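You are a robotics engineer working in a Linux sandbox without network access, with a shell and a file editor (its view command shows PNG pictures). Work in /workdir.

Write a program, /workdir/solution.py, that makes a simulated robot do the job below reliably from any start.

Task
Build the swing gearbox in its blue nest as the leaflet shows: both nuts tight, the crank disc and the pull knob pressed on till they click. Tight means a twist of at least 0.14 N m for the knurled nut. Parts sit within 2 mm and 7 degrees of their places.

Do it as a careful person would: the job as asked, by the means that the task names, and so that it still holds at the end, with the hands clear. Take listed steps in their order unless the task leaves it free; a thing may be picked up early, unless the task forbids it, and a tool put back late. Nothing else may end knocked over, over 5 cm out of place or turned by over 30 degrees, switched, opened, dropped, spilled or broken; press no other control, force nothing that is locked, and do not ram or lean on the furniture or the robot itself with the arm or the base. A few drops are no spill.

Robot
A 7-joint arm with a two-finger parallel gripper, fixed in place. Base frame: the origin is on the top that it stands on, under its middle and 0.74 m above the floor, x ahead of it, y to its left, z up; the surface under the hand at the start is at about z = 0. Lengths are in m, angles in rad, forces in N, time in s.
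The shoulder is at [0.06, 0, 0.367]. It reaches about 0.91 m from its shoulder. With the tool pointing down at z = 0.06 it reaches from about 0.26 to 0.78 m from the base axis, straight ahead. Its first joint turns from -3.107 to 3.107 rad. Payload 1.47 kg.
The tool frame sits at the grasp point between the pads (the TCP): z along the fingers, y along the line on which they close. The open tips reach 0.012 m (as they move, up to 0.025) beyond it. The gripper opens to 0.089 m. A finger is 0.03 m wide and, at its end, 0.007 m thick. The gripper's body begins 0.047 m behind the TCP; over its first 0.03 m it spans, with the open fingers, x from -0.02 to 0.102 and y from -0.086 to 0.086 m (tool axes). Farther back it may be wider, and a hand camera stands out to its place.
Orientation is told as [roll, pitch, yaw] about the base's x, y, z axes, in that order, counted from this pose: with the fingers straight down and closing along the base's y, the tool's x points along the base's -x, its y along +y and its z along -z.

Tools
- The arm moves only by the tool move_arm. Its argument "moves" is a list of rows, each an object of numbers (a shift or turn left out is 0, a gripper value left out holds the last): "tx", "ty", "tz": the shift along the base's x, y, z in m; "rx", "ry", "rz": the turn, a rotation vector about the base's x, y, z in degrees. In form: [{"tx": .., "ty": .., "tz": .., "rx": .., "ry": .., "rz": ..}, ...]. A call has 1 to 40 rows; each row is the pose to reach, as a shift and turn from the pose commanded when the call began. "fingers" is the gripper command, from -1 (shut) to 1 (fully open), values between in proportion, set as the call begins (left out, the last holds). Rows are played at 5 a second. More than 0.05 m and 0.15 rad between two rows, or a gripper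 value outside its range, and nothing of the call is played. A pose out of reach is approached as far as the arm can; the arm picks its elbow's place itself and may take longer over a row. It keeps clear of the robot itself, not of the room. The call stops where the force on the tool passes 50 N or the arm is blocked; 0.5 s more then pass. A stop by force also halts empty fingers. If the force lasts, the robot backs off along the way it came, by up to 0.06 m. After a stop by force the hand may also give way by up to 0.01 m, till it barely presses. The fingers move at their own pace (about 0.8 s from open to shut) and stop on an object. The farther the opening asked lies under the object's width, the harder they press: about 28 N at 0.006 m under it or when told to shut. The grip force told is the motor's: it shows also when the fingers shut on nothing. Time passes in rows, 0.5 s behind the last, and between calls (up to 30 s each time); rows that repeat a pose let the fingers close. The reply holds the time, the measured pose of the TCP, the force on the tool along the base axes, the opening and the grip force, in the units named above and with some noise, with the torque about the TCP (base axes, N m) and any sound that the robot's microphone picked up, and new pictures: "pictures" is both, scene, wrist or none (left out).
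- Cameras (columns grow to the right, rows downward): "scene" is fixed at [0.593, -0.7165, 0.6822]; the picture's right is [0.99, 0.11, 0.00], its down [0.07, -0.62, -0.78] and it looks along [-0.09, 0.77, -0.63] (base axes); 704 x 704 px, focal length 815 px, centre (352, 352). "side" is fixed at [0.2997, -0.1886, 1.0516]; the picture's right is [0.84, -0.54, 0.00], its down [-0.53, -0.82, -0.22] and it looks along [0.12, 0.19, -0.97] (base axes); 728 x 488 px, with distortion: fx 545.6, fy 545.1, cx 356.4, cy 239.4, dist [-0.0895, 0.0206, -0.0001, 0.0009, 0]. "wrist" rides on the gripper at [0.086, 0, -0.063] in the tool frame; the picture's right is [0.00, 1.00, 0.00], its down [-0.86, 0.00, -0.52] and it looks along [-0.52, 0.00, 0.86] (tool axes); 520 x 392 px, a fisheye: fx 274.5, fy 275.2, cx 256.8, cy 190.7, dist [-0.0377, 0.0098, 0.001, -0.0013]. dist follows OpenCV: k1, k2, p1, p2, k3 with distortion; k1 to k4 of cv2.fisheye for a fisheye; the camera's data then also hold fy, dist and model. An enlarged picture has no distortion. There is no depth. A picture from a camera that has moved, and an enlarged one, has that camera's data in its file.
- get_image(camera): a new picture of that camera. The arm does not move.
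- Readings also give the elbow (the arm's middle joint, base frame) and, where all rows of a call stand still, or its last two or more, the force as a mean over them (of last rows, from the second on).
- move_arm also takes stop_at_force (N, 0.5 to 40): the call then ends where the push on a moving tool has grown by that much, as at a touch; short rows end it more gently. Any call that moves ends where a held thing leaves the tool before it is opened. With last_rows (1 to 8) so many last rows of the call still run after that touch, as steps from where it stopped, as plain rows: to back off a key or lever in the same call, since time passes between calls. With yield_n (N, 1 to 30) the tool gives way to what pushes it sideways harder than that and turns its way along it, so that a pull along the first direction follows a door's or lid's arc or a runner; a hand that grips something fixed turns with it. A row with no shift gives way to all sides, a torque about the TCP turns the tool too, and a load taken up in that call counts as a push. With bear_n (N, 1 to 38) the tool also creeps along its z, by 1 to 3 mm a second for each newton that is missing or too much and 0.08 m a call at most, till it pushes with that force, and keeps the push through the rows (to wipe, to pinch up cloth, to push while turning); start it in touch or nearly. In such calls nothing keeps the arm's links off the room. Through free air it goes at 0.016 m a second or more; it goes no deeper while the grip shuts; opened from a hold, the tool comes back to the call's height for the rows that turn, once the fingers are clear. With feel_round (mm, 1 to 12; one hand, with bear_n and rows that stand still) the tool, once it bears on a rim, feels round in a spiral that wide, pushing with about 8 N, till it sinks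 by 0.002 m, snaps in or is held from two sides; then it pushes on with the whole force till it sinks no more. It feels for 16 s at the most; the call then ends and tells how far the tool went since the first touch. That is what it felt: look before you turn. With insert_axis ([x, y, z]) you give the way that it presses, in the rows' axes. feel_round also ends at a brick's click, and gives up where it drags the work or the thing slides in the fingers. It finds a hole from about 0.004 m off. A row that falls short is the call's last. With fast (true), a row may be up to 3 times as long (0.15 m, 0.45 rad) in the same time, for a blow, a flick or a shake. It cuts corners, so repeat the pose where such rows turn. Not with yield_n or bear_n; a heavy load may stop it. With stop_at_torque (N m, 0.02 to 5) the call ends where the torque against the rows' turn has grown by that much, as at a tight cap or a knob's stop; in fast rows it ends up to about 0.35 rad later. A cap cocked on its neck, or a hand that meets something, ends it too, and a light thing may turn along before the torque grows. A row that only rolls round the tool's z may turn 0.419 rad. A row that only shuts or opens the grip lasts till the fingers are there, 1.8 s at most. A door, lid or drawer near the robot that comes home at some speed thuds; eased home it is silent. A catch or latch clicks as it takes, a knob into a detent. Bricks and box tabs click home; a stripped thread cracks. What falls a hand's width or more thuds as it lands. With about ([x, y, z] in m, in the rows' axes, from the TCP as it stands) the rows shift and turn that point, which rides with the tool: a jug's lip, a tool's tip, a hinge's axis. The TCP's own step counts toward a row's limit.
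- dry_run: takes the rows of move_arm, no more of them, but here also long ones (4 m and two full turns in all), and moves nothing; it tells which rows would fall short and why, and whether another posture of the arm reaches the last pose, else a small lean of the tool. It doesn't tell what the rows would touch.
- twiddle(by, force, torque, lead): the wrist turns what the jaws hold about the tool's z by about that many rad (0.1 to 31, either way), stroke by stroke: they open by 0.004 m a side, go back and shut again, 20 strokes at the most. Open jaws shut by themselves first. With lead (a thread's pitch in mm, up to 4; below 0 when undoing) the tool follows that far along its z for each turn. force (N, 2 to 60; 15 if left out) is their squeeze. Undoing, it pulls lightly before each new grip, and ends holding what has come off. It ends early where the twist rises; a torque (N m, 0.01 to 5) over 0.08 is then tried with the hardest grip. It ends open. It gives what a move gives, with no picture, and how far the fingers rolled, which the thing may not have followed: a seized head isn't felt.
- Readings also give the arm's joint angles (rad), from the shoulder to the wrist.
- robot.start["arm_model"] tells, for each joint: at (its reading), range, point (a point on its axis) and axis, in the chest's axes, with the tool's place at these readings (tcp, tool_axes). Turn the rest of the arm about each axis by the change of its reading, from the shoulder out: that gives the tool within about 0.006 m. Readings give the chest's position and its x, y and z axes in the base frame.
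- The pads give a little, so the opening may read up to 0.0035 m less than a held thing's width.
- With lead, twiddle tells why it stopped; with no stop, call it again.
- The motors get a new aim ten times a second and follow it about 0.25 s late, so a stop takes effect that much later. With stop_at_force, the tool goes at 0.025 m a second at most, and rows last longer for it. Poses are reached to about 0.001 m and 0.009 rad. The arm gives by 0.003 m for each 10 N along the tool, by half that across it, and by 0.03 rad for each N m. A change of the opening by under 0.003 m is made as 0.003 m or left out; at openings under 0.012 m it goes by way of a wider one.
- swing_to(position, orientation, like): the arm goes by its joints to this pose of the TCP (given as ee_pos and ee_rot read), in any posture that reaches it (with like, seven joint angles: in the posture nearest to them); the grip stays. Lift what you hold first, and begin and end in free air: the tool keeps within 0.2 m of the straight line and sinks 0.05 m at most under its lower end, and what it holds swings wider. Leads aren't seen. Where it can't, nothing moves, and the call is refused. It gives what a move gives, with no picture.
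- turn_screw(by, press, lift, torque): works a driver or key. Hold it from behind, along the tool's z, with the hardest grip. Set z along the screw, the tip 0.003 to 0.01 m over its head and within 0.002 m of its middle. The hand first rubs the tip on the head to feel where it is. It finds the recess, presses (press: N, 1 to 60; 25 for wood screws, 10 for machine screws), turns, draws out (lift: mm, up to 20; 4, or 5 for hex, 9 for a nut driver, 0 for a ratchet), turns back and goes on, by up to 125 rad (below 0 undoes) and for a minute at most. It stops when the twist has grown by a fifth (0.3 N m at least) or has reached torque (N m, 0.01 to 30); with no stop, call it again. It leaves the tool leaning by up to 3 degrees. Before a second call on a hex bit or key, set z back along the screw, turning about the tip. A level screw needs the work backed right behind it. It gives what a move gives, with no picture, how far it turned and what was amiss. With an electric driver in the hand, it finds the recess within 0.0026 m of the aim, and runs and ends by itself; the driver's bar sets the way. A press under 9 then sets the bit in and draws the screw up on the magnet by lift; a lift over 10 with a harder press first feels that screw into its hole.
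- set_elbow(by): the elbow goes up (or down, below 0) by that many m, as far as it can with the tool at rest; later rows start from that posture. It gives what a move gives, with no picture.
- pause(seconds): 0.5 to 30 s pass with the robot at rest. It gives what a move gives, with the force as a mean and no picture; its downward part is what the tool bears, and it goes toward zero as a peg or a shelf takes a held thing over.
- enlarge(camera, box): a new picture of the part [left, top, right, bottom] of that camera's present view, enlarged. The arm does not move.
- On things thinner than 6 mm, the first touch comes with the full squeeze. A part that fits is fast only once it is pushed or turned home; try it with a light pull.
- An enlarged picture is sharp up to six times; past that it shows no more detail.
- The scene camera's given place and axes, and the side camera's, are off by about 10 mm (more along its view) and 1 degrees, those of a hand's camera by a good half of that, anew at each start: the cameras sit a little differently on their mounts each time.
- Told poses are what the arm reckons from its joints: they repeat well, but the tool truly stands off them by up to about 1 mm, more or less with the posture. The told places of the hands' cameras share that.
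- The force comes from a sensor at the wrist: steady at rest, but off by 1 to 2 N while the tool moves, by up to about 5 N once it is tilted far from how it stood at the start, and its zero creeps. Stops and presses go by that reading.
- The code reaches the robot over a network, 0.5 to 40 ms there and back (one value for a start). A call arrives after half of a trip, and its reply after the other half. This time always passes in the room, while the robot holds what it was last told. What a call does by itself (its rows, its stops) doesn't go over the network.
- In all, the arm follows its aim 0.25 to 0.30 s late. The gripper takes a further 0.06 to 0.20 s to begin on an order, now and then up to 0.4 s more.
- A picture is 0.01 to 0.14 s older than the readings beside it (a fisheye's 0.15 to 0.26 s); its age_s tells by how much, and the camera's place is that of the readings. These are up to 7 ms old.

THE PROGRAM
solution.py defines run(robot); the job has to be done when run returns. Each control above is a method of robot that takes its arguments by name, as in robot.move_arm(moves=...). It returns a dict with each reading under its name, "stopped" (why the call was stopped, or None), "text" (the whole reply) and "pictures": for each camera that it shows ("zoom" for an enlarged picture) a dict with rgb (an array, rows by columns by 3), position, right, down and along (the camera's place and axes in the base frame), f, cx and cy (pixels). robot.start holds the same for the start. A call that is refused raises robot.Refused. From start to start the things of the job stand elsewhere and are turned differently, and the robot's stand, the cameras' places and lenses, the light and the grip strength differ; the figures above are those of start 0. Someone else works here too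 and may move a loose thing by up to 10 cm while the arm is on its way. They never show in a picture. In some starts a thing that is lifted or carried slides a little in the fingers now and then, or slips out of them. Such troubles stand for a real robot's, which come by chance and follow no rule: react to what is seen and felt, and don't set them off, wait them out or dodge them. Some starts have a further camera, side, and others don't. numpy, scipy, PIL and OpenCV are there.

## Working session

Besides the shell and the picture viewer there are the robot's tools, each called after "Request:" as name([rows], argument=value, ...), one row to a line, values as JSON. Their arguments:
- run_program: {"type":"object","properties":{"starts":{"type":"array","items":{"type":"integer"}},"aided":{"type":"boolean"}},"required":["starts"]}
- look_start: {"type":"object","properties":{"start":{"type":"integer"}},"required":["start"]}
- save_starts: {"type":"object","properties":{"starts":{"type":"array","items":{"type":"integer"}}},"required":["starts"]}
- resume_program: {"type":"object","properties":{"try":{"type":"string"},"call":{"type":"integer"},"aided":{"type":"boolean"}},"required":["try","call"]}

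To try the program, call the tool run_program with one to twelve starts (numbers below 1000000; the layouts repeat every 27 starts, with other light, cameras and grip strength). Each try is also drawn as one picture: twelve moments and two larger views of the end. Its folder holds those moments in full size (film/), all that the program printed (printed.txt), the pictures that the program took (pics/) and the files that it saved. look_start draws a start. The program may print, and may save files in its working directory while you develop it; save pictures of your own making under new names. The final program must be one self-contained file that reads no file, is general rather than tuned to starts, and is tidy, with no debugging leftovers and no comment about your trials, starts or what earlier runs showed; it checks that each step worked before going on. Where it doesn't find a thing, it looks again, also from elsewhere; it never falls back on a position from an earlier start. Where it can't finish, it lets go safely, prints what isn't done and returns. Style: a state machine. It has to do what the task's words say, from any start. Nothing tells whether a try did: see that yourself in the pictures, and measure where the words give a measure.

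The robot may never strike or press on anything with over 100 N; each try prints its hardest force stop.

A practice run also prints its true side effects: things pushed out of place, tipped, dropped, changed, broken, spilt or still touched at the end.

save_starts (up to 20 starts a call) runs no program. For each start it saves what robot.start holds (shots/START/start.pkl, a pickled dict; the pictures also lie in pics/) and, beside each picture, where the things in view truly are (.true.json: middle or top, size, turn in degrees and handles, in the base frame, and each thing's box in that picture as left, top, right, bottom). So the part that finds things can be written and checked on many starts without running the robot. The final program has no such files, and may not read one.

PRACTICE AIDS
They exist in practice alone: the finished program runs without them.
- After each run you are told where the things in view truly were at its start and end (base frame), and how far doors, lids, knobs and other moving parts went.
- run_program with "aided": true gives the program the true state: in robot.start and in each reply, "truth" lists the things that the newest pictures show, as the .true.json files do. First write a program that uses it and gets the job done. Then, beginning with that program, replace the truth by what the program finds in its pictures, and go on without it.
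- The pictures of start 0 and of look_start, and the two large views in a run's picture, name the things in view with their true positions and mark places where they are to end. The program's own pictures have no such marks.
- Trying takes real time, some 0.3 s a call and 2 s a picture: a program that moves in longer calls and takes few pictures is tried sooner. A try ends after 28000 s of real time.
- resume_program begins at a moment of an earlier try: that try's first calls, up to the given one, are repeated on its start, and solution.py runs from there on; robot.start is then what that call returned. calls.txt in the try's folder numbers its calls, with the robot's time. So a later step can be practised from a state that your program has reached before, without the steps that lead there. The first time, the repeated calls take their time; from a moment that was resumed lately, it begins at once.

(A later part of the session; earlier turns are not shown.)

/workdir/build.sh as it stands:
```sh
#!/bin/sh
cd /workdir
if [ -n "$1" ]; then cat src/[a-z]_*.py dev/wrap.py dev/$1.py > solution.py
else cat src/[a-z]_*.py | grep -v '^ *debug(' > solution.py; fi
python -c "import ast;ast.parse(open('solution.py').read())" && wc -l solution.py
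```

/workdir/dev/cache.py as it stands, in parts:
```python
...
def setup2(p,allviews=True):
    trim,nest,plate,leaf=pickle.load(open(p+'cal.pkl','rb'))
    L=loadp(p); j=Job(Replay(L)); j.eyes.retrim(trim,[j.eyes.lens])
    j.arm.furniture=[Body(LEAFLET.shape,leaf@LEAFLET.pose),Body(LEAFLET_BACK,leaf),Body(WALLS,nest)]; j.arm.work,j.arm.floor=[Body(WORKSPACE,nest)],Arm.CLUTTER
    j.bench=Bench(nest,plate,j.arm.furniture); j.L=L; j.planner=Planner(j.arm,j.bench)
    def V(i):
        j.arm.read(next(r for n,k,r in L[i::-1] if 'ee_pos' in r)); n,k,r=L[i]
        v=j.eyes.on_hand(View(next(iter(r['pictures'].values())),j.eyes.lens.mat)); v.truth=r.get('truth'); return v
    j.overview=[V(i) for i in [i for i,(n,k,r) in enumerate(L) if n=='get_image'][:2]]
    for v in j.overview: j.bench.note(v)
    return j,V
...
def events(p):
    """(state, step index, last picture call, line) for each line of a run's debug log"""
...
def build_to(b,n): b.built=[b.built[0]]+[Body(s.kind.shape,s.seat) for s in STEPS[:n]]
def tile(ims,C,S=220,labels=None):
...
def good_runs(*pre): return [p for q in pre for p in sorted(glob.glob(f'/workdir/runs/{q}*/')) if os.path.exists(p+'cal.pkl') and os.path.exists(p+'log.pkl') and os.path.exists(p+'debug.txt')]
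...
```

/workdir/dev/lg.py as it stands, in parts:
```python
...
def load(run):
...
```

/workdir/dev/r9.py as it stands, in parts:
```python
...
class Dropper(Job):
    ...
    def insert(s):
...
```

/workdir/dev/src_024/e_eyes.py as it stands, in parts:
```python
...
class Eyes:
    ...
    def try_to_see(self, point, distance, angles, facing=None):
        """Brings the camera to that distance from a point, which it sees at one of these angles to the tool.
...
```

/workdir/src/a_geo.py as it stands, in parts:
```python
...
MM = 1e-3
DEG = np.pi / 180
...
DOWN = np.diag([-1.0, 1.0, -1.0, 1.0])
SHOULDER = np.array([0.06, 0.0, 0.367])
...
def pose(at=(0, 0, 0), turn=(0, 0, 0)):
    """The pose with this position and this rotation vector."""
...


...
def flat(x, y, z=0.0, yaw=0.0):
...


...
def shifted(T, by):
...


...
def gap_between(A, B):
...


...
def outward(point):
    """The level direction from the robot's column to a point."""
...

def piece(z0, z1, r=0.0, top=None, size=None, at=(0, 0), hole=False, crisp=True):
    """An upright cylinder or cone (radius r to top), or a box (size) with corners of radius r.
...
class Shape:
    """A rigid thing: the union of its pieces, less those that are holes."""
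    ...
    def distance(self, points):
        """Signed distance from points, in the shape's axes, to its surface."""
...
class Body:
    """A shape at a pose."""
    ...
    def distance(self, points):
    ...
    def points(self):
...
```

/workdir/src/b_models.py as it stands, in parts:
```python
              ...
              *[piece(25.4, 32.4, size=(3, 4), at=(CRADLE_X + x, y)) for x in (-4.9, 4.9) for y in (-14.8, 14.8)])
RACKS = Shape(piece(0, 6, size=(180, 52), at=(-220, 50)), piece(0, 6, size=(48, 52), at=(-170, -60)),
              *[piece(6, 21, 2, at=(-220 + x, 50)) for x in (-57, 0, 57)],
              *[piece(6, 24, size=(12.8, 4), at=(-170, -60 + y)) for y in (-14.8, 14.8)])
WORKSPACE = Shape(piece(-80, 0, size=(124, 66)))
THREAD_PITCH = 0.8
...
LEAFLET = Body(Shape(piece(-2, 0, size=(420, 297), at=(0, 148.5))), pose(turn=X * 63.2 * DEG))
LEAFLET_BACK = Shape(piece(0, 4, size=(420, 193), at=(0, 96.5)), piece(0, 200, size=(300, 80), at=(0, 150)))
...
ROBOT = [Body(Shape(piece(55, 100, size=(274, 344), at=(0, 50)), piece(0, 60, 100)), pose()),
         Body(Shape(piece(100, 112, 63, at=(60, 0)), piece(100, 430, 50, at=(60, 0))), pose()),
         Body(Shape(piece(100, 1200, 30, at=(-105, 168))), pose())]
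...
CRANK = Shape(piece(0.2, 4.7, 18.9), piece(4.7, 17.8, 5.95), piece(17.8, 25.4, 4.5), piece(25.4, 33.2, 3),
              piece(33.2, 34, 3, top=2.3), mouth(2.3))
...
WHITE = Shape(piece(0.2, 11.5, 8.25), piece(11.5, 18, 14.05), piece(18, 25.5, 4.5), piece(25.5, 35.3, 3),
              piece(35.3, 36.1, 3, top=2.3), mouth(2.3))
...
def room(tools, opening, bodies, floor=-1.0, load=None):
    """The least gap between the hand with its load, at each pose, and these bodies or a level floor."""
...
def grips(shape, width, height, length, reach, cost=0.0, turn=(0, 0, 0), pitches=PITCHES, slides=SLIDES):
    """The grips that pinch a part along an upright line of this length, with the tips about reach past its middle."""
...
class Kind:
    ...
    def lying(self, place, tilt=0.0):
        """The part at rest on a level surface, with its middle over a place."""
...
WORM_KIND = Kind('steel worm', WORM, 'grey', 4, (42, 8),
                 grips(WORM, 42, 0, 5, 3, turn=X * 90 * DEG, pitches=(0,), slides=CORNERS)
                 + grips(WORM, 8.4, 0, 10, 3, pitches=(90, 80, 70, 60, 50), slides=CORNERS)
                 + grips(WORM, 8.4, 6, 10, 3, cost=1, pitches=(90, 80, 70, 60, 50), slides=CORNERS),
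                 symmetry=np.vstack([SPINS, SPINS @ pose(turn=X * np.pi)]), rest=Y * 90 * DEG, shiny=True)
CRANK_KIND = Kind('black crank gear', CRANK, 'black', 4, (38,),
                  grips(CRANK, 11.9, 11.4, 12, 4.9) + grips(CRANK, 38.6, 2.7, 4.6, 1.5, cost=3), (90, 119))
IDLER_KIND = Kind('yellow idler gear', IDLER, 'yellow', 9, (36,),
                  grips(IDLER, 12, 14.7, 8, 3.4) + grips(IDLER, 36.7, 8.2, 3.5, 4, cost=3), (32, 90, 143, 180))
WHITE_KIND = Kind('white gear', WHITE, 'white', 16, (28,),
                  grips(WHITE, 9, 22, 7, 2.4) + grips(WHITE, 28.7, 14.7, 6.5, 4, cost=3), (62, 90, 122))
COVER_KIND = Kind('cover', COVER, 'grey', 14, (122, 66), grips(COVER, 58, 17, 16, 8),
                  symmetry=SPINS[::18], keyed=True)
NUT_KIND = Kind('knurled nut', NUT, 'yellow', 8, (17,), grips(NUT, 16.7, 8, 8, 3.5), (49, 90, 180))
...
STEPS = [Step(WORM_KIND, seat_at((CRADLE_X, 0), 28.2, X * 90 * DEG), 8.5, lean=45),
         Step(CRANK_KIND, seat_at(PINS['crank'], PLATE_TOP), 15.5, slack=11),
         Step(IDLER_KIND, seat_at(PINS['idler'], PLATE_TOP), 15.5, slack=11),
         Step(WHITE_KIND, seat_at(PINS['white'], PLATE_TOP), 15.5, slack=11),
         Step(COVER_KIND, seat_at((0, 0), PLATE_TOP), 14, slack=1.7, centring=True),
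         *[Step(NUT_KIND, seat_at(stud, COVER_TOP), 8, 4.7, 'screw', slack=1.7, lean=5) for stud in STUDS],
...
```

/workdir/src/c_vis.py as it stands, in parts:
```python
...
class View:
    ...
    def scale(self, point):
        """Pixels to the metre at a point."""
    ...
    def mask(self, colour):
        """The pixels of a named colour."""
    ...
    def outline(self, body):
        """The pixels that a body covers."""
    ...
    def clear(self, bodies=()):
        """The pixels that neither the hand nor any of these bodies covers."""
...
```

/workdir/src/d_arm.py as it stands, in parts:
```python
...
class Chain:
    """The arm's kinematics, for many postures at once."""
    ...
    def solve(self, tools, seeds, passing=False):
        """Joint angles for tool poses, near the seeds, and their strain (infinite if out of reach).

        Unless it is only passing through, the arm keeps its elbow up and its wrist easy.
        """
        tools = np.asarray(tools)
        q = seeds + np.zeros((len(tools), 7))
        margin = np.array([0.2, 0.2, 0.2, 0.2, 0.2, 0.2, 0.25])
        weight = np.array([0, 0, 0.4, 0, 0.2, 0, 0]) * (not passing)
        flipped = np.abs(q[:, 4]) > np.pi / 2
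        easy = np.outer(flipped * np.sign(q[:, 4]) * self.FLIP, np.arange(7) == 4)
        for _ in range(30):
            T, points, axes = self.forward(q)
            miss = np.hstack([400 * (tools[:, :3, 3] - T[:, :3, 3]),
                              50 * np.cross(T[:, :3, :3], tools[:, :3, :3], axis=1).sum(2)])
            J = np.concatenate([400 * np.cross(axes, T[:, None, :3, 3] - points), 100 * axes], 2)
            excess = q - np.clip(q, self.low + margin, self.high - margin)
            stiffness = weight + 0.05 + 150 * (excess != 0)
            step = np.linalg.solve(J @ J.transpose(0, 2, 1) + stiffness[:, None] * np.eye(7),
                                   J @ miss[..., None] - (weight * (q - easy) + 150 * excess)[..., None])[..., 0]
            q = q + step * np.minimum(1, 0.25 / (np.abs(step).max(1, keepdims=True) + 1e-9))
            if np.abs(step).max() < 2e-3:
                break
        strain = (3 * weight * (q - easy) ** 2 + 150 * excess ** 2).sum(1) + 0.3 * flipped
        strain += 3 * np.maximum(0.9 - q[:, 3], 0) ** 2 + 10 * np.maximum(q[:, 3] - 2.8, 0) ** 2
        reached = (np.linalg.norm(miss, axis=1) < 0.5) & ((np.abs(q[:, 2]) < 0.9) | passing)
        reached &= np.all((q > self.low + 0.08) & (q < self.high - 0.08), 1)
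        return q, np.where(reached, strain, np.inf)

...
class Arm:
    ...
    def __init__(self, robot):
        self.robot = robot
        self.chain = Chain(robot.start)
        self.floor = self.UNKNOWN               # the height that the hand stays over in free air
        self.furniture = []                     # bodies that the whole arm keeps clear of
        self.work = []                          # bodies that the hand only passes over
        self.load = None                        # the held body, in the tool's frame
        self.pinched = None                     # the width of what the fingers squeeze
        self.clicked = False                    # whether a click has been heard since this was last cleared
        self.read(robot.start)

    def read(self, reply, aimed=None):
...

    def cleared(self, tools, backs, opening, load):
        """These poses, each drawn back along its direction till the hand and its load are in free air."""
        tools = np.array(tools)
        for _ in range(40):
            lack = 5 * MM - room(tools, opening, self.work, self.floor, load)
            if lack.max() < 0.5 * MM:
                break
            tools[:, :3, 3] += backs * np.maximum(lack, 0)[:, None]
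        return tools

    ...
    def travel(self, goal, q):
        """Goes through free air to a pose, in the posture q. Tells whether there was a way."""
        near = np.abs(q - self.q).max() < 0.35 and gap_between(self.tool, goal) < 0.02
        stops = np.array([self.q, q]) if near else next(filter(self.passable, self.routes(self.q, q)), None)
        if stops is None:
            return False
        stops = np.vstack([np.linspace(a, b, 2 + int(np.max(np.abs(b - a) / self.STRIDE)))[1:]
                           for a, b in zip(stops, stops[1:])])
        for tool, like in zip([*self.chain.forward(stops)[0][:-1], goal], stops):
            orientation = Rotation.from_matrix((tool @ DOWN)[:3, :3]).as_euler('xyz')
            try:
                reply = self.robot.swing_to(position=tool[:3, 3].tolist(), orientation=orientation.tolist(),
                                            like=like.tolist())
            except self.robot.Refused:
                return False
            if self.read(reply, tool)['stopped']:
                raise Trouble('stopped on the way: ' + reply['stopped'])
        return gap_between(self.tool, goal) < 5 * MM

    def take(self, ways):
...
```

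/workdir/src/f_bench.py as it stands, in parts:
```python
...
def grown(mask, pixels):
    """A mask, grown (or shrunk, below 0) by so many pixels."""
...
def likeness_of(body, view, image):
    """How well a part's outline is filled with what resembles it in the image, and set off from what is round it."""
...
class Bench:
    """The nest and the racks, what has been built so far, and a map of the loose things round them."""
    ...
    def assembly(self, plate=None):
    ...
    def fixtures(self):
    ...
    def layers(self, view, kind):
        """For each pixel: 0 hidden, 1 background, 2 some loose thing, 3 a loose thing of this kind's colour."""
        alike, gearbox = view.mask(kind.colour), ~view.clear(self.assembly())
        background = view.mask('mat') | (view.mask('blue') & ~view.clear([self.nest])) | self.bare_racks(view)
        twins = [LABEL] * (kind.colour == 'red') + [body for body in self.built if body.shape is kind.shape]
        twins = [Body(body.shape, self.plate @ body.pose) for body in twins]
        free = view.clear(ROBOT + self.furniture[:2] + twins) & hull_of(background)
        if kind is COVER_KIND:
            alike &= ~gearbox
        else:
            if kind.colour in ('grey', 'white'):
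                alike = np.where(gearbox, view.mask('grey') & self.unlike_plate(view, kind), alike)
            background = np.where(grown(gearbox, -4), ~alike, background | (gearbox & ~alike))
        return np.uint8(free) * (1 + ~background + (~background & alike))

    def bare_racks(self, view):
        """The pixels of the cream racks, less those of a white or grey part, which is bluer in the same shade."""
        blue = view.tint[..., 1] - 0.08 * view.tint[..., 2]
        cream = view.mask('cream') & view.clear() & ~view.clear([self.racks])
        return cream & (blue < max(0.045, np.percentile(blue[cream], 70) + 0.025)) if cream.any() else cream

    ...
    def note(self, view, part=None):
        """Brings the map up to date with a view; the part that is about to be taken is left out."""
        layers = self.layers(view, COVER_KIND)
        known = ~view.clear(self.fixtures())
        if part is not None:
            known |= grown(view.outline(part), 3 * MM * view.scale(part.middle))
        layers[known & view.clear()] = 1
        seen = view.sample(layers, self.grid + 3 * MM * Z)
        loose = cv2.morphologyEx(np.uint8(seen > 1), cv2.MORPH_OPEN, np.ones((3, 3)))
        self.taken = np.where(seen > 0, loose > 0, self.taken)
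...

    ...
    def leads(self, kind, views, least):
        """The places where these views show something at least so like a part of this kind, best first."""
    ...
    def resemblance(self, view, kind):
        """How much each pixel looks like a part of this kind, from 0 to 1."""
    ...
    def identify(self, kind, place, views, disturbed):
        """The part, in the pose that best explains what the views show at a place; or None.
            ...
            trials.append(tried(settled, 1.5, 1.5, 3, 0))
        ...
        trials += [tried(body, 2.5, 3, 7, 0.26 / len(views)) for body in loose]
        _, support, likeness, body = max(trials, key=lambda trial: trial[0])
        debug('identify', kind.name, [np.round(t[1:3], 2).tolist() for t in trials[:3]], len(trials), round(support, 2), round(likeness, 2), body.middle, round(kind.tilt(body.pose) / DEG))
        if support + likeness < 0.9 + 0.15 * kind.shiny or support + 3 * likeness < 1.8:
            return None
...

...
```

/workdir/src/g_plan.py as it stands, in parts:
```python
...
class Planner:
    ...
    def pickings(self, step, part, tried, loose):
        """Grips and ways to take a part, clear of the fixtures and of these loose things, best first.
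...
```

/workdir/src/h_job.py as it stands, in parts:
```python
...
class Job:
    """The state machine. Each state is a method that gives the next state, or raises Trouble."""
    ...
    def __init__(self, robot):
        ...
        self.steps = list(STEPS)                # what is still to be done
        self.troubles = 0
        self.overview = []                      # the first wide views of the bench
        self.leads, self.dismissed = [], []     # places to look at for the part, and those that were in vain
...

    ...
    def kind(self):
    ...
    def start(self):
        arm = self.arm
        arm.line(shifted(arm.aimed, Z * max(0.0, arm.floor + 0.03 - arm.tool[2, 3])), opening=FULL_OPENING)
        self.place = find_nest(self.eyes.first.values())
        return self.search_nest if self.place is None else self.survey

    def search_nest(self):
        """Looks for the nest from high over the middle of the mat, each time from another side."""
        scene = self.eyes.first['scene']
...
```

View /workdir/view/s.png

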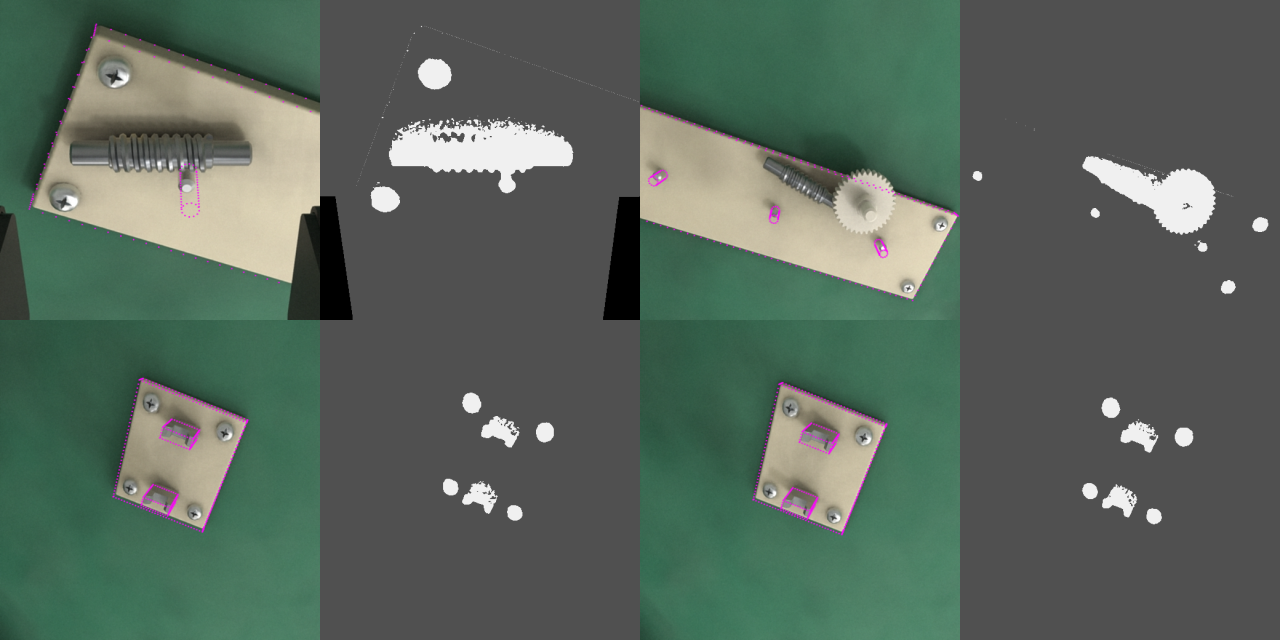

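```bash
cd /workdir && cat > dev/t_w3.py <<'E'
from dev.cache import *
import dev.off as O
O.debug=lambda *a:None
TN={k.name:n for n,k in KN.items()}
def collect():
    C=[]
    for p in good_runs('01','02'):
        if int(p.split('start')[-1][:-1])%27 not in (16,18,21,10,7,3,14): continue
        j,V=setup2(p); b=j.bench; seen=set()
        for state,done,call,line in events(p):
            if line.startswith('identify') and done in (0,1,3) and (state,done) not in seen:
                k=STEPS[done].kind; v=V(call); ts=[t for t in v.truth if t['name']==TN[k.name]]
                if not ts or b.racks.distance(np.array(ts[0]['centre'])*[1,1,0.3])>3*MM: continue
                seen.add((state,done)); t=ts[0]
                body=k.lying(flat(*t['centre'][:2],0,(t['yaw']+90)*DEG)); body=Body(body.shape,shifted(body.pose,np.array(t['centre'])-body.middle))
                bb=Bench(b.nest.pose,b.plate,b.furniture); build_to(bb,done)
                C.append((p[-13:-1],call,done,v,body.pose,(b.nest.pose,b.plate,b.furniture[1].pose)))
    return C
def fixed(k):
    def bare(self,view):
        blue=view.tint[...,1]-k*(view.tint[...,2]-0.5); cream=view.mask('cream') & view.clear() & ~view.clear([self.racks])
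        return cream & (blue < max(0.085, np.percentile(blue[cream], 70) + 0.025)) if cream.any() else cream
    return bare
def by_mat(self,view):
    m=view.mask('mat')&view.clear(); m=grown(m,-6)
    return np.polyfit(view.tint[m][:,2],view.tint[m][:,1],1)[0] if m.sum()>100 else np.nan
C=collect(); ims=[]; labs=[]
for name,call,done,v,T,(nest,plate,leaf) in C:
    k=STEPS[done].kind; b=Bench(nest,plate,[Body(LEAFLET.shape,leaf@LEAFLET.pose),Body(LEAFLET_BACK,leaf)]); build_to(b,done); body=Body(k.shape,T)
    s=grown(v.outline(b.racks),-6)&~grown(v.outline(body),10)&v.clear()&v.mask('cream'); out=[]
    for kk in (-0.04,0,0.04,0.08):
        Bench.bare_racks=fixed(kk); out.append(round(float(likeness_of(body,v,b.resemblance(v,k))),2))
    print(name,call,k.name[:6],out,'strip slope',np.polyfit(v.tint[s][:,2],v.tint[s][:,1],1)[0].round(3),'mat slope',round(by_mat(b,v),3),'blue',np.median(v.tint[s][:,1]).round(3))
E
./py -m dev.t_w3
```

```text
023_start126 85 white  [0.97, 0.98, 0.99, 0.99] strip slope 0.046 mat slope 0.05 blue 0.078
023_start126 89 white  [0.76, 0.76, 0.78, 0.86] strip slope 0.08 mat slope 0.002 blue 0.083
025_start313 91 white  [0.95, 0.96, 0.96, 0.97] strip slope 0.045 mat slope 0.022 blue 0.085
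025_start313 94 white  [0.94, 0.95, 0.98, 0.98] strip slope 0.059 mat slope -0.048 blue 0.089
026_start342 147 white  [0.97, 0.98, 0.98, 0.98] strip slope 0.057 mat slope 0.024 blue 0.083
026_start342 151 white  [0.74, 0.74, 0.75, 0.83] strip slope 0.087 mat slope 0.032 blue 0.079
026_start345 18 steel  [0.84, 0.85, 0.94, 0.88] strip slope 0.04 mat slope 0.063 blue 0.09
026_start345 22 steel  [0.72, 0.75, 0.92, 0.82] strip slope 0.066 mat slope 0.059 blue 0.08
026_start345 246 white  [0.83, 0.89, 0.94, 0.95] strip slope 0.046 mat slope 0.074 blue 0.084
026_start345 250 white  [0.33, 0.41, 0.48, 0.63] strip slope 0.085 mat slope 0.052 blue 0.062
027_start367 236 white  [0.94, 0.94, 0.95, 0.96] strip slope 0.046 mat slope 0.023 blue 0.091
027_start367 239 white  [0.89, 0.89, 0.93, 0.96] strip slope 0.065 mat slope -0.042 blue 0.094
027_start369 147 white  [0.98, 0.98, 0.99, 0.99] strip slope 0.069 mat slope -0.001 blue 0.089
027_start369 150 white  [0.76, 0.77, 0.77, 0.81] strip slope 0.095 mat slope 0.025 blue 0.08
027_start372 15 steel  [0.84, 0.84, 0.91, 0.87] strip slope 0.049 mat slope 0.037 blue 0.093
027_start372 19 steel  [0.71, 0.74, 0.86, 0.79] strip slope 0.063 mat slope 0.051 blue 0.079
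```

```bash
cd /workdir && cat > /tmp/e.py <<'E'
import sys; sys.path.insert(0,'dev'); from sub import sub
sub('b_models.py',[('''RACKS = Shape(piece(0, 6, size=(180, 52), at=(-220, 50)), piece(0, 6, size=(48, 52), at=(-170, -60)),
              *[piece(6, 21, 2, at=(-220 + x, 50)) for x in (-57, 0, 57)],
              *[piece(6, 24, size=(12.8, 4), at=(-170, -60 + y)) for y in (-14.8, 14.8)])
''','''RACK_POSTS = Shape(*[piece(6, 24, size=(12.8, 4), at=(-170, -60 + y)) for y in (-14.8, 14.8)])
RACKS = Shape(piece(0, 6, size=(180, 52), at=(-220, 50)), piece(0, 6, size=(48, 52), at=(-170, -60)),
              *[piece(6, 21, 2, at=(-220 + x, 50)) for x in (-57, 0, 57)], *RACK_POSTS.pieces)
''')])
sub('f_bench.py',[('''        blue = view.tint[..., 1] - 0.08 * view.tint[..., 2]
''','''        blue = view.tint[..., 1] - 0.05 * view.tint[..., 2]
'''),('max(0.045, np.perc','max(0.06, np.perc'),
('''        alike, gearbox = view.mask(kind.colour), ~view.clear(self.assembly())
''','''        alike = view.mask(kind.colour) & view.clear([Body(RACK_POSTS, self.nest.pose)])
        gearbox = ~view.clear(self.assembly())
'''),
('''        _, support, likeness, body = max(trials, key=lambda trial: trial[0])
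''','''        _, support, likeness, body = max(trials, key=lambda trial: trial[0] - (trial[-1].points[:, 2].min() < -8 * MM))
''')])
E
python /tmp/e.py; cat > dev/t_372.py <<'E'
from dev.cache import *
import dev.off as O
p=R('027_start372'); j,V=setup2(p); b=j.bench
cs=sorted({c for s,d,c,l in events(p) if l.startswith('identify') and s=='find'})
ims=[]; log=[]; O.debug=lambda *a:log.append(a)
for c in cs[1:]:
    ids=[i for i in range(c+1) if j.L[i][0] in('enlarge','get_image')][-3:]
    vs=[V(i) for i in ids if j.L[i][0]=='enlarge']
    out=[]
    for pl in b.leads(WORM_KIND,vs[:1],0.3)[:3]:
        part=b.identify(WORM_KIND,pl,vs,True); a=log[-1]; out.append((a[4],a[5],np.round(a[6]*1000).astype(int).tolist(),a[7],part is not None))
    print(c,len(vs),str(out).replace('np.float64',''))
    if len(ims)<6: ims+=[x for v in vs for x in (v.rgb,b.layers(v,WORM_KIND)*80)]
    if c>200: break
tile(ims,6,260)
E
./py -m dev.t_372
```

```text
39 3 [((0.48), np.float32(0.73), [355, 128, 11], 0, True), ((0.3), np.float32(0.39), [364, 112, 19], 20, False)]
48 3 [((0.3), np.float32(0.14), [303, 26, 10], 0, False), ((0.32), np.float32(0.2), [276, 1, 10], 0, False)]
66 3 [((0.31), np.float32(0.17), [304, 26, 10], 0, False), ((0.35), np.float32(0.28), [276, 1, 10], 0, False)]
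75 3 [((0.32), np.float32(0.14), [303, 26, 10], 0, False), ((0.3), np.float32(0.21), [276, 1, 10], 0, False)]
96 3 [((0.41), np.float32(0.73), [356, 128, 11], 0, True), ((0.29), np.float32(0.46), [365, 112, 19], 10, False)]
105 3 [((0.33), np.float32(0.28), [276, 2, 10], 0, False), ((0.29), np.float32(0.16), [305, 25, 10], 0, False)]
114 3 [((0.31), np.float32(0.14), [303, 26, 10], 0, False), ((0.3), np.float32(0.21), [275, 1, 10], 0, False)]
131 3 [((0.32), np.float32(0.14), [303, 26, 10], 0, False), ((0.3), np.float32(0.21), [276, 1, 10], 0, False)]
148 3 [((0.32), np.float32(0.27), [276, 1, 10], 0, False), ((0.32), np.float32(0.15), [304, 26, 10], 0, False)]
169 3 [((0.42), np.float32(0.71), [356, 128, 11], 0, True), ((0.29), np.float32(0.38), [364, 111, 18], 20, False)]
178 3 [((0.35), np.float32(0.26), [276, 2, 9], 0, False), ((0.31), np.float32(0.17), [304, 26, 10], 0, False)]
195 3 [((0.31), np.float32(0.14), [303, 25, 11], 0, False), ((0.31), np.float32(0.21), [276, 1, 11], 0, False)]
217 3 [((0.46), np.float32(0.7), [355, 128, 11], 0, True), ((0.29), np.float32(0.41), [365, 111, 18], 21, False)]
```

View /workdir/view/s.png

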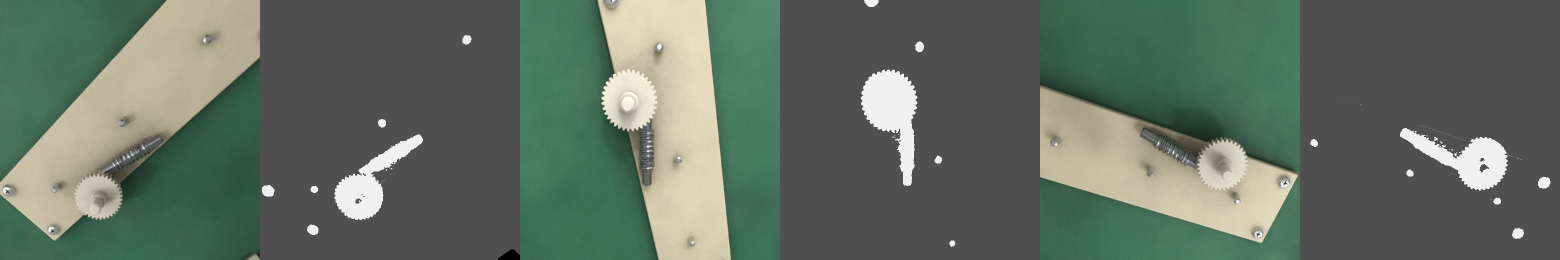

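```bash
cd /workdir && awk '/DROP white/{f=1} f' runs/027_start366/debug.txt | grep -v "STATE\|enlarge\|get_image" | cut -c1-190 | sed -n '18,50p'; awk '/DROP white/{f=1} f' runs/027_start366/debug.txt | grep "identify" | cut -c60-200 | head -12
```

```text
sight 0.63 [ 0.18  0.41  0.48  0.15 -0.08 -0.01  0.18 -0.13 -0.1 ]
check 0.33 0.07 [ 1.2  1.2 -0.2] 0.6 False
misturn 0.0
TROUBLE the white gear does not sit in its place
  #170 swing  t233.7 w390 c52 p[0.2404, 0.0831, 0.2403] r[-0.25  0.08  2.44] F[-0.2, -0.6, 0.4] o0.0604 g0.1    dq 0.02
  #174 swing  t238.7 w397 c52 p[0.2783, 0.1282, 0.1652] r[ 0.18 -0.2  -0.01] F[0.0, -0.5, 0.5] o0.0604 g0.0    dq 0.14
  #177 swing  t242.4 w401 c52 p[0.2235, 0.2342, 0.148] r[0.26 0.05 2.1 ] F[-0.1, -0.7, 0.4] o0.0604 g0.0    dq 0.02
  #180 swing  t246.4 w404 c52 p[0.2059, 0.1873, 0.1717] r[0.08 0.22 0.  ] F[-0.3, -0.5, 0.5] o0.0604 g0.1    dq 0.07
  #181 swing  t249.3 w407 c52 p[0.198, 0.0913, 0.1556] r[ 0.    0.   -2.09] F[-0.2, -0.5, 0.6] o0.0604 g0.1    dq 0.04
identify white gear [[0.3, 0.56], [0.31, 0.51], [0.3, 0.52]] 63 0.55 0.8 [0.233 0.14  0.03 ] 78
TROUBLE there is no way to take the white gear
  REFUSED swing_to it found no way there; nothing moved
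  #185 swing  t265.7 w457 c67 p[0.1829, 0.0658, 0.2612] r[ 0.    0.   -2.09] F[0.0, -0.5, 0.4] o0.0604 g0.0    dq 0.04
  #189 swing  t270.2 w461 c67 p[0.2585, 0.1242, 0.1568] r[ 0.17 -0.2  -0.01] F[-0.2, -0.3, 0.4] o0.0604 g0.0    dq 0.04
  #192 swing  t273.9 w464 c67 p[0.2269, 0.2278, 0.1483] r[0.26 0.04 2.1 ] F[-0.2, -0.7, 0.6] o0.0604 g0.1    dq 0.03
  #195 swing  t277.9 w467 c67 p[0.2112, 0.1816, 0.1722] r[0.09 0.21 0.01] F[-0.1, -0.7, 0.6] o0.0604 g0.0    dq 0.02
  #196 swing  t280.7 w468 c67 p[0.2008, 0.0856, 0.156] r[ 0.    0.   -2.09] F[0.0, -0.6, 0.5] o0.0604 g0.0    dq 0.01
identify white gear [[0.28, 0.25], [0.28, 0.2], [0.29, 0.45]] 64 0.62 0.78 [0.232 0.14  0.031] 75
TROUBLE there is no way to take the white gear
  REFUSED swing_to it found no way there; nothing moved
  #200 swing  t296.4 w501 c81 p[0.1855, 0.061, 0.2611] r[ 0.    0.   -2.09] F[0.0, -0.6, 0.5] o0.0604 g0.0    dq 0.04
  #204 swing  t300.8 w506 c81 p[0.2587, 0.1249, 0.1571] r[ 0.17 -0.2  -0.02] F[-0.1, -0.5, 0.5] o0.0604 g0.1    dq 0.02
  #207 swing  t304.5 w510 c81 p[0.2268, 0.2282, 0.1484] r[0.26 0.04 2.1 ] F[-0.1, -0.7, 0.6] o0.0604 g0.1    dq 0.03
  #210 swing  t308.5 w514 c81 p[0.2108, 0.1816, 0.1724] r[0.09 0.21 0.  ] F[0.1, -0.4, 0.6] o0.0604 g0.1    dq 0.03
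  #211 swing  t311.3 w516 c81 p[0.2009, 0.0861, 0.1559] r[ 0.   0.  -2.1] F[-0.1, -0.4, 0.5] o0.0604 g0.1    dq 0.03
identify white gear [[0.27, 0.38], [0.28, 0.28], [0.28, 0.47]] 64 0.61 0.78 [0.232 0.14  0.031] 75
TROUBLE there is no way to take the white gear
  REFUSED swing_to it found no way there; nothing moved
  #215 swing  t326.2 w540 c94 p[0.1857, 0.0609, 0.2619] r[ 0.    0.   -2.09] F[0.1, -0.9, 0.4] o0.0604 g0.1    dq 0.04
  #219 swing  t330.6 w546 c94 p[0.2584, 0.1245, 0.1569] r[ 0.17 -0.2  -0.01] F[0.0, -1.3, 0.6] o0.0604 g0.0    dq 0.02
  #222 swing  t334.2 w549 c94 p[0.2271, 0.2283, 0.1479] r[0.26 0.05 2.1 ] F[0.1, -0.8, 0.5] o0.0604 g0.1    dq 0.02
  #225 swing  t338.3 w553 c94 p[0.2105, 0.1819, 0.1713] r[0.09 0.2  0.01] F[-0.1, -0.7, 0.5] o0.0604 g0.0    dq 0.02
  #226 swing  t341.1 w555 c94 p[0.2012, 0.0863, 0.1556] r[ 0.   0.  -2.1] F[0.0, -0.7, 0.5] o0.0604 g0.0    dq 0.03
] 63 0.55 0.8 [0.233 0.14  0.03 ] 78
]] 64 0.62 0.78 [0.232 0.14  0.031] 75
7]] 64 0.61 0.78 [0.232 0.14  0.031] 75
8]] 63 0.61 0.77 [0.232 0.14  0.03 ] 75
]] 64 0.61 0.77 [0.232 0.14  0.03 ] 75
]] 63 0.61 0.77 [0.232 0.14  0.031] 75
]] 64 0.61 0.75 [0.232 0.14  0.031] 75
9]] 64 0.61 0.77 [0.232 0.14  0.03 ] 75
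7]] 63 0.52 0.79 [0.233 0.141 0.03 ] 79
] 64 0.61 0.77 [0.232 0.14  0.031] 75
]] 64 0.62 0.76 [0.232 0.14  0.03 ] 76
7]] 63 0.61 0.78 [0.232 0.14  0.031] 75
```

```bash
cd /workdir && ./py -m dev.t_last 3 027_start366; cat dev/t_last.py
```

```text
from dev.cache import *
import sys
ims=[];labs=[]
n=int(sys.argv[1])
for s in sys.argv[2:]:
    p=R('*'+s)
    fs=sorted(glob.glob(p+'pics/*.png'),key=lambda f:int(os.path.basename(f).split('_')[0]))[-n:]
    for f in fs: ims.append(cv2.imread(f)[...,::-1]); labs.append(s[-3:]+' '+os.path.basename(f)[:3])
tile(ims,n,200,labs)
```

View /workdir/view/s.png

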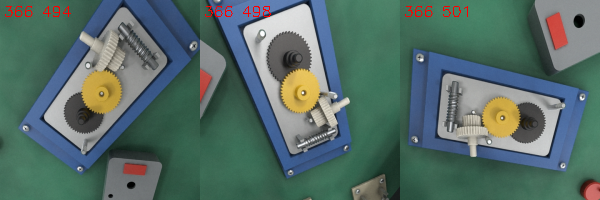

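```bash
cd /workdir && cat > /tmp/e.py <<'E'
import sys; sys.path.insert(0,'dev'); from sub import sub
sub('b_models.py',[('''                  grips(CRANK, 11.9, 11.4, 12, 4.9) + grips(CRANK, 38.6, 2.7, 4.6, 1.5, cost=3), (90, 119))
''','''                  grips(CRANK, 11.9, 11.4, 12, 4.9) + grips(CRANK, 38.6, 2.7, 4.6, 1.5, cost=3)
                  + grips(CRANK, 6, 29.5, 7, 2.4, cost=12), (90, 119))
'''),('''                  grips(WHITE, 9, 22, 7, 2.4) + grips(WHITE, 28.7, 14.7, 6.5, 4, cost=3), (62, 90, 122))
''','''                  grips(WHITE, 9, 22, 7, 2.4) + grips(WHITE, 28.7, 14.7, 6.5, 4, cost=3)
                  + grips(WHITE, 6, 31.5, 7, 2.4, cost=12), (62, 90, 122))
''')])
sub('f_bench.py',[('''        known = ~view.clear(self.fixtures())
''','''        pixels = 6 * MM * view.scale(self.racks.middle)
        bulky = grown(grown(layers > 1, -pixels), pixels)
        known = ~view.clear([self.nest, *self.assembly()]) | (~view.clear([self.racks]) & ~bulky)
''')])
E
python /tmp/e.py; cat > dev/t_366.py <<'E'
from dev.cache import *
import dev.off as O
for r,n,k in (('027_start366',3,WHITE_KIND),('027_start372',0,WORM_KIND)):
    p=R(r); j,V=setup2(p); b=j.bench; build_to(b,n)
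    cs=sorted({c for s,d,c,l in events(p) if l.startswith('identify') and s=='find' and d==n})
    for c in cs[:2]:
        ids=[i for i in range(c+1) if j.L[i][0] in('enlarge','get_image')][-3 if c!=cs[0] else -1:]
        vs=[V(i) for i in ids if j.L[i][0]=='enlarge']
        part=b.identify(k,b.leads(k,vs[:1],0.3)[0],vs,len(vs)>1); b.note(vs[0],part); j.arm.floor=max(0.04,part.points[:,2].max()+0.003)
        t=time.time(); P=j.planner.pickings(STEPS[n],part,[],[b])
        print(r,c,part.middle,len(P),[(round(g.width,4),round(g.pitch/DEG),round(w.cost,1)) for g,w in P[:3]],round(time.time()-t,1))
E
./py -m dev.t_366
```

```text
027_start366 136 [0.26 0.3  0.02] 4389 [(0.009, 3, np.float64(3.6)), (0.009, 3, np.float64(3.6)), (0.009, 3, np.float64(3.6))] 3.3
027_start366 183 [0.23 0.14 0.03] 3 [(0.006, 45, np.float64(26.6)), (0.006, 45, np.float64(28.2)), (0.006, 45, np.float64(28.9))] 0.9
027_start372 15 [0.3  0.18 0.01] 240 [(0.042, 0, np.float64(2.7)), (0.042, 0, np.float64(2.9)), (0.042, 0, np.float64(2.9))] 0.5
027_start372 39 [0.36 0.13 0.01] 100 [(0.042, 0, np.float64(2.6)), (0.042, 0, np.float64(2.6)), (0.042, 0, np.float64(2.8))] 0.4
```

```bash
cd /workdir && cat >> dev/t_366.py <<'E'
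print(b.distance(np.array([[0.377,0.109,0.01],[0.37,0.105,0.01]])))
g,w=P[0]; print(w.goal, room([w.goal],g.width,[b]))
tile([vs[0].rgb,b.layers(vs[0],COVER_KIND)*80,np.uint8(b.taken[200:350,120:270])*255],3,300)
E
./py -m dev.t_366 | tail -6; grep -n "def note" -A16 src/f_bench.py
```

```text
027_start372 39 [0.36 0.13 0.01] 100 [(0.042, 0, np.float64(2.6)), (0.042, 0, np.float64(2.6)), (0.042, 0, np.float64(2.8))] 0.4
[0.01 0.02]
[[ 0.86  0.5   0.    0.35]
 [ 0.5  -0.86 -0.    0.12]
 [-0.    0.   -1.    0.03]
 [ 0.    0.    0.    1.  ]] [0.01]
138:    def note(self, view, part=None):
139-        """Brings the map up to date with a view; the part that is about to be taken is left out."""
140-        layers = self.layers(view, COVER_KIND)
141-        pixels = 6 * MM * view.scale(self.racks.middle)
142-        bulky = grown(grown(layers > 1, -pixels), pixels)
143-        known = ~view.clear([self.nest, *self.assembly()]) | (~view.clear([self.racks]) & ~bulky)
144-        if part is not None:
145-            known |= grown(view.outline(part), 3 * MM * view.scale(part.middle))
146-        layers[known & view.clear()] = 1
147-        seen = view.sample(layers, self.grid + 3 * MM * Z)
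148-        loose = cv2.morphologyEx(np.uint8(seen > 1), cv2.MORPH_OPEN, np.ones((3, 3)))
149-        self.taken = np.where(seen > 0, loose > 0, self.taken)
150-        self.gaps = (cv2.distanceTransform(np.uint8(~self.taken), cv2.DIST_L2, 5) - 0.5) * self.CELL
151-
152-    def distance(self, points):
153-        """The distance from points to the loose things on the map."""
154-        cells = np.rint((apply(inverse(self.nest.pose), points)[..., :2] - self.CORNER) / self.CELL).astype(int)
```

View /workdir/view/s.png

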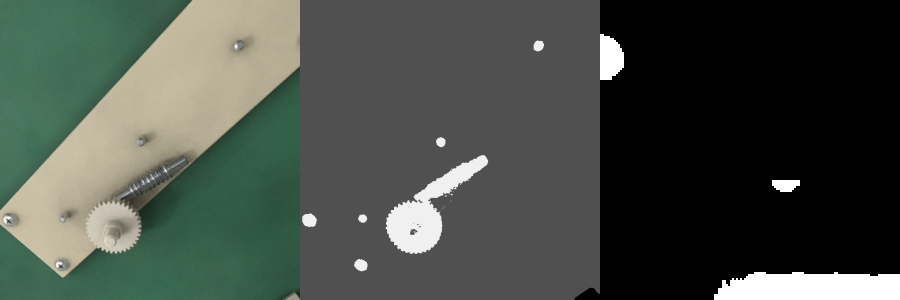

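```bash
cd /workdir && cat > /tmp/e.py <<'E'
import sys; sys.path.insert(0,'dev'); from sub import sub
sub('f_bench.py',[('''        pixels = 6 * MM * view.scale(self.racks.middle)
        bulky = grown(grown(layers > 1, -pixels), pixels)
''','''        bulky = cv2.blur(np.float32(layers > 1), (1 + int(16 * MM * view.scale(self.racks.middle)),) * 2) > 0.35
''')])
sub('d_arm.py',[('''        strain += 3 * np.maximum(0.9 - q[:, 3], 0) ** 2 + 10 * np.maximum(q[:, 3] - 2.8, 0) ** 2
''','''        strain += 3 * np.maximum(0.9 - q[:, 3], 0) ** 2 + 10 * np.maximum(q[:, 3] - 2.8, 0) ** 2
        strain += 15 * np.maximum(-1.1 - q[:, 1], 0) ** 2
'''),
('''    def cleared(self, tools, backs, opening, load):
''','''    def unfold(self):
        """Takes the hand straight up a little, and towards the middle of its reach, for a fresh posture."""
        at = self.aimed[:3, 3]
        out = np.clip(0.4 - np.linalg.norm((at - SHOULDER)[:2]), -0.1, 0.1) * (at[2] > self.UNKNOWN)
        self.line(shifted(self.aimed, out * outward(at) + np.clip(0.45 - at[2], 0, 0.08) * Z), stop_at_force=20)

    def cleared(self, tools, backs, opening, load):
''')])
sub('h_job.py',[('''        self.troubles = 0
        self.overview''','''        self.troubles, self.troubled_at = 0, pose()     # how many there were in this step, and the tool at the last
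        self.overview'''),
('''        arm = self.arm
        if self.bench is None:
            return self.search_nest
''','''        arm = self.arm
        stuck, self.troubled_at = gap_between(arm.tool, self.troubled_at) < MM, arm.tool
        if stuck and arm.load is None:
            arm.unfold()
        if self.bench is None:
            return self.search_nest
''')])
E
python /tmp/e.py; ./py -m dev.t_366 | head -5; cat dev/t_route.py | head -50
```

```text
027_start366 136 [0.26 0.3  0.02] 4389 [(0.009, 3, np.float64(3.6)), (0.009, 3, np.float64(3.6)), (0.009, 3, np.float64(3.6))] 3.2
027_start366 183 [0.23 0.14 0.03] 3 [(0.006, 45, np.float64(26.6)), (0.006, 45, np.float64(28.2)), (0.006, 45, np.float64(28.9))] 1.0
027_start372 15 [0.3  0.18 0.01] 240 [(0.042, 0, np.float64(2.7)), (0.042, 0, np.float64(2.9)), (0.042, 0, np.float64(2.9))] 0.5
027_start372 39 [0.36 0.13 0.01] 274 [(0.0084, 90, np.float64(14.7)), (0.0084, 90, np.float64(14.7)), (0.0084, 90, np.float64(14.7))] 2.6
[-0.  0.]
from dev.cache import *
from dev.t_first import Fake
rnd=np.random.default_rng(0); tot=fail=0; t=time.time(); why={}
for run in ('017_start0','017_start5','017_start22'):
    j,V=setup2(R(run)); arm=j.arm; arm.opening=0.03; b=j.bench
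    spots=b.grid[::10,::10].reshape(-1,3); n=apply(inverse(b.nest.pose),spots); spots=spots[(np.abs(n[:,0])<0.35)&(n[:,1]>-0.28)&(n[:,1]<0.1)]
    Q=[]
    while len(Q)<60:
        s=spots[rnd.integers(len(spots))]; a=rnd.uniform(0,6.28); lean=rnd.choice([0,0,20,45])*DEG
        T=pose(s+0.03*Z,np.array([np.cos(a),np.sin(a),0])*lean)@flat(0,0,0,rnd.uniform(0,6.28))@DOWN
        W=[w for w in j.planner.ways([T],(0.03,),b.fixtures()) if w.cost<6]
        if W: Q.append(W[rnd.integers(len(W))].q)
    for a,c in zip(Q,Q[1:]):
        tot+=1; r=arm.route(a,c); k=None if r is None else len(r); why[k]=why.get(k,0)+1
        if r is None: print(a,c)
print(tot,why,time.time()-t)
```

```bash
cd /workdir && cat > /tmp/e.py <<'E'
import sys; sys.path.insert(0,'dev'); from sub import sub
sub('d_arm.py',[('''        self.clicked = False                    # whether a click has been heard since this was last cleared
''','''        self.clicked = False                    # whether a click has been heard since this was last cleared
        self.travelled = False                  # and whether the arm has got anywhere
'''),('''        return gap_between(self.tool, goal) < 5 * MM
''','''        arrived = gap_between(self.tool, goal) < 5 * MM
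        self.travelled |= arrived
        return arrived
''')])
sub('h_job.py',[('''        self.troubles, self.troubled_at = 0, pose()     # how many there were in this step, and the tool at the last
''','''        self.troubles = 0
'''),
('''        stuck, self.troubled_at = gap_between(arm.tool, self.troubled_at) < MM, arm.tool
        if stuck and arm.load is None:
            arm.unfold()
''','''        if not arm.travelled:
            arm.unfold()
        arm.travelled = False
''')])
E
python /tmp/e.py; cat dev/t_first.py | head -50
```

```text
from dev.off import *
class Fake:
    """kinematic robot"""
    Refused=Refused
    def __init__(s,start): s.start=start; s.r=dict(start); s.n=0
    def swing_to(s,position,orientation,like):
        s.n+=1; s.r=dict(s.r,ee_pos=position,ee_rot=orientation,stopped=None); s.r['joint angles']=like; return s.r
if __name__=='__main__':
    L=load('018_start4'); j=Job(Replay(L)); print(j.start()); print(j.place)
    arm=j.arm
    orig=arm.reach_best
    def rb(tools,costs):
        tools=np.asarray(tools); index,q,strain=arm.chain.postures(tools); fr=arm.free_room(q,arm.opening)
        print(len(tools),np.isfinite(costs).sum(),len(index),(fr>0.012).sum(), np.sort(tools[:,2,3])[::20])
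        return orig(tools,costs)
    arm.reach_best=rb; arm.robot=Fake(L[1][2])
    print(j.eyes.try_to_see(j.place[:3,3],0.39,(10,20),j.place[:3,1]))
    for n,v in j.eyes.first.items(): print(n,find_nest([v]))
    ot=arm.travel
    def tr(goal,q):
        r=arm.route(arm.q,q); print('from',arm.q,'to',q,goal[:3,3],arm.free_room(np.array([arm.q,q]),arm.opening),None if r is None else len(r))
        return ot(goal,q)
    arm.travel=tr
    print(j.eyes.try_to_see(j.place[:3,3],0.39,(10,20),j.place[:3,1]))
```

```bash
cd /workdir && ls shots | wc -l && cat > dev/t_fz.py <<'E'
from dev.cache import *
from multiprocessing import Pool
class Fake:
    Refused=Refused
    def __init__(s,start,seed): s.start=start; s.r=dict(start); s.n=0; s.rnd=np.random.default_rng(seed); s.chain=Chain(start); s.zmax=0; s.q2=0
    def put(s,T,q):
        q2,st=s.chain.solve([T],np.array(q)+s.rnd.normal(0,0.03,7),True)
        s.zmax=max(s.zmax,T[2,3]); s.q2=min(s.q2,q2[0,1])
        s.r=dict(s.r,ee_pos=T[:3,3],ee_rot=Rotation.from_matrix((T@DOWN)[:3,:3]).as_euler('xyz'),stopped=None); s.r['joint angles']=q2[0]; return s.r
    def T(s): return pose(s.r['ee_pos'], Rotation.from_euler('xyz', s.r['ee_rot']).as_rotvec()) @ DOWN
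    def move_arm(s,moves,**k):
        m=moves[-1]; return s.put(shifted(s.T(),[m['tx'],m['ty'],m['tz']]),s.r['joint angles'])
    def swing_to(s,position,orientation,like):
        T=pose(position, Rotation.from_euler('xyz', orientation).as_rotvec()) @ DOWN
        if room([T],0.089,ROBOT)[0]<0.09 and s.rnd.random()<0.3: raise Refused()
        s.n+=1; return s.put(T,like)
def one(n):
    S=pickle.load(open(f'shots/{n}/start.pkl','rb')); f=Fake(S,n); j=Job(f); j.start(); nest=j.place; a=j.arm
    if nest is None: return n,'nonest',0,0,0
    res=[]
    for side in sorted((nest[:3, 1], -nest[:3, 1]), key=lambda side: side @ a.tool[:3, 0]):
        k=0
        while not j.eyes.try_to_see(nest[:3,3],0.39,(10,20),side) and k<5: a.unfold(); k+=1
        res.append(k)
    return n,res,f.n,round(f.zmax,2),round(f.q2,2)
if __name__=='__main__':
    ns=sorted(int(x) for x in os.listdir('shots'))
    with Pool(2) as P: res=P.map(one,ns)
    print(len(res),np.percentile([r[2] for r in res],[50,90,100]))
    for r in res:
        if r[1]!=[0,0] or r[2]>10 or r[4]<-1.25: print(r[0]%27,r)
E
time ./py -m dev.t_fz
```

```text
61
61 [2. 3. 8.]
real	0m10.147s
user	0m17.503s
sys	0m0.719s
```

```bash
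cd /workdir && cat > dev/t_fz2.py <<'E'
from dev.t_fz import *
import dev.t_fz as F
def two(a):
    n,seed=a; init=Fake.__init__
    Fake.__init__=lambda s,st,_:init(s,st,seed)
    try: return one(n)
    finally: Fake.__init__=init
if __name__=='__main__':
    ns=[(int(x),s) for x in os.listdir('shots') if int(x)%27 in (11,8,7,10,5,6,15,18) for s in range(40 if x=='362' else 12)]
    with Pool(2) as P: res=P.map(two,ns)
    print(len(res),np.percentile([r[2] for r in res],[50,90,100]))
    for r in res:
        if r[1]!=[0,0] or r[2]>14 or r[4]<-1.25: print(r[0]%27,r)
E
time ./py -m dev.t_fz2; cat dev/r3.py; ./build.sh r3
```

```text
448 [ 3.  8. 11.]
def run(robot):
    spy = Spy(robot)
    job = None
    try:
        job = Job(spy)
        job.run()
    except Exception:
        traceback.print_exc(); debug(traceback.format_exc())
    spy.save()
    if job and job.bench: pickle.dump((job.eyes.trim, job.bench.nest.pose, job.bench.plate, job.arm.furniture[1].pose), open('cal.pkl', 'wb'))
    print('calls', len(spy.log), 'clock', [r['clock'] for _, _, r in spy.log if 'clock' in r][-1], 'wall', round(time.time() - spy.t0), 'cpu', round(time.process_time()))
2019 solution.py
real	1m5.922s
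user	2m3.628s
sys	0m3.571s
```

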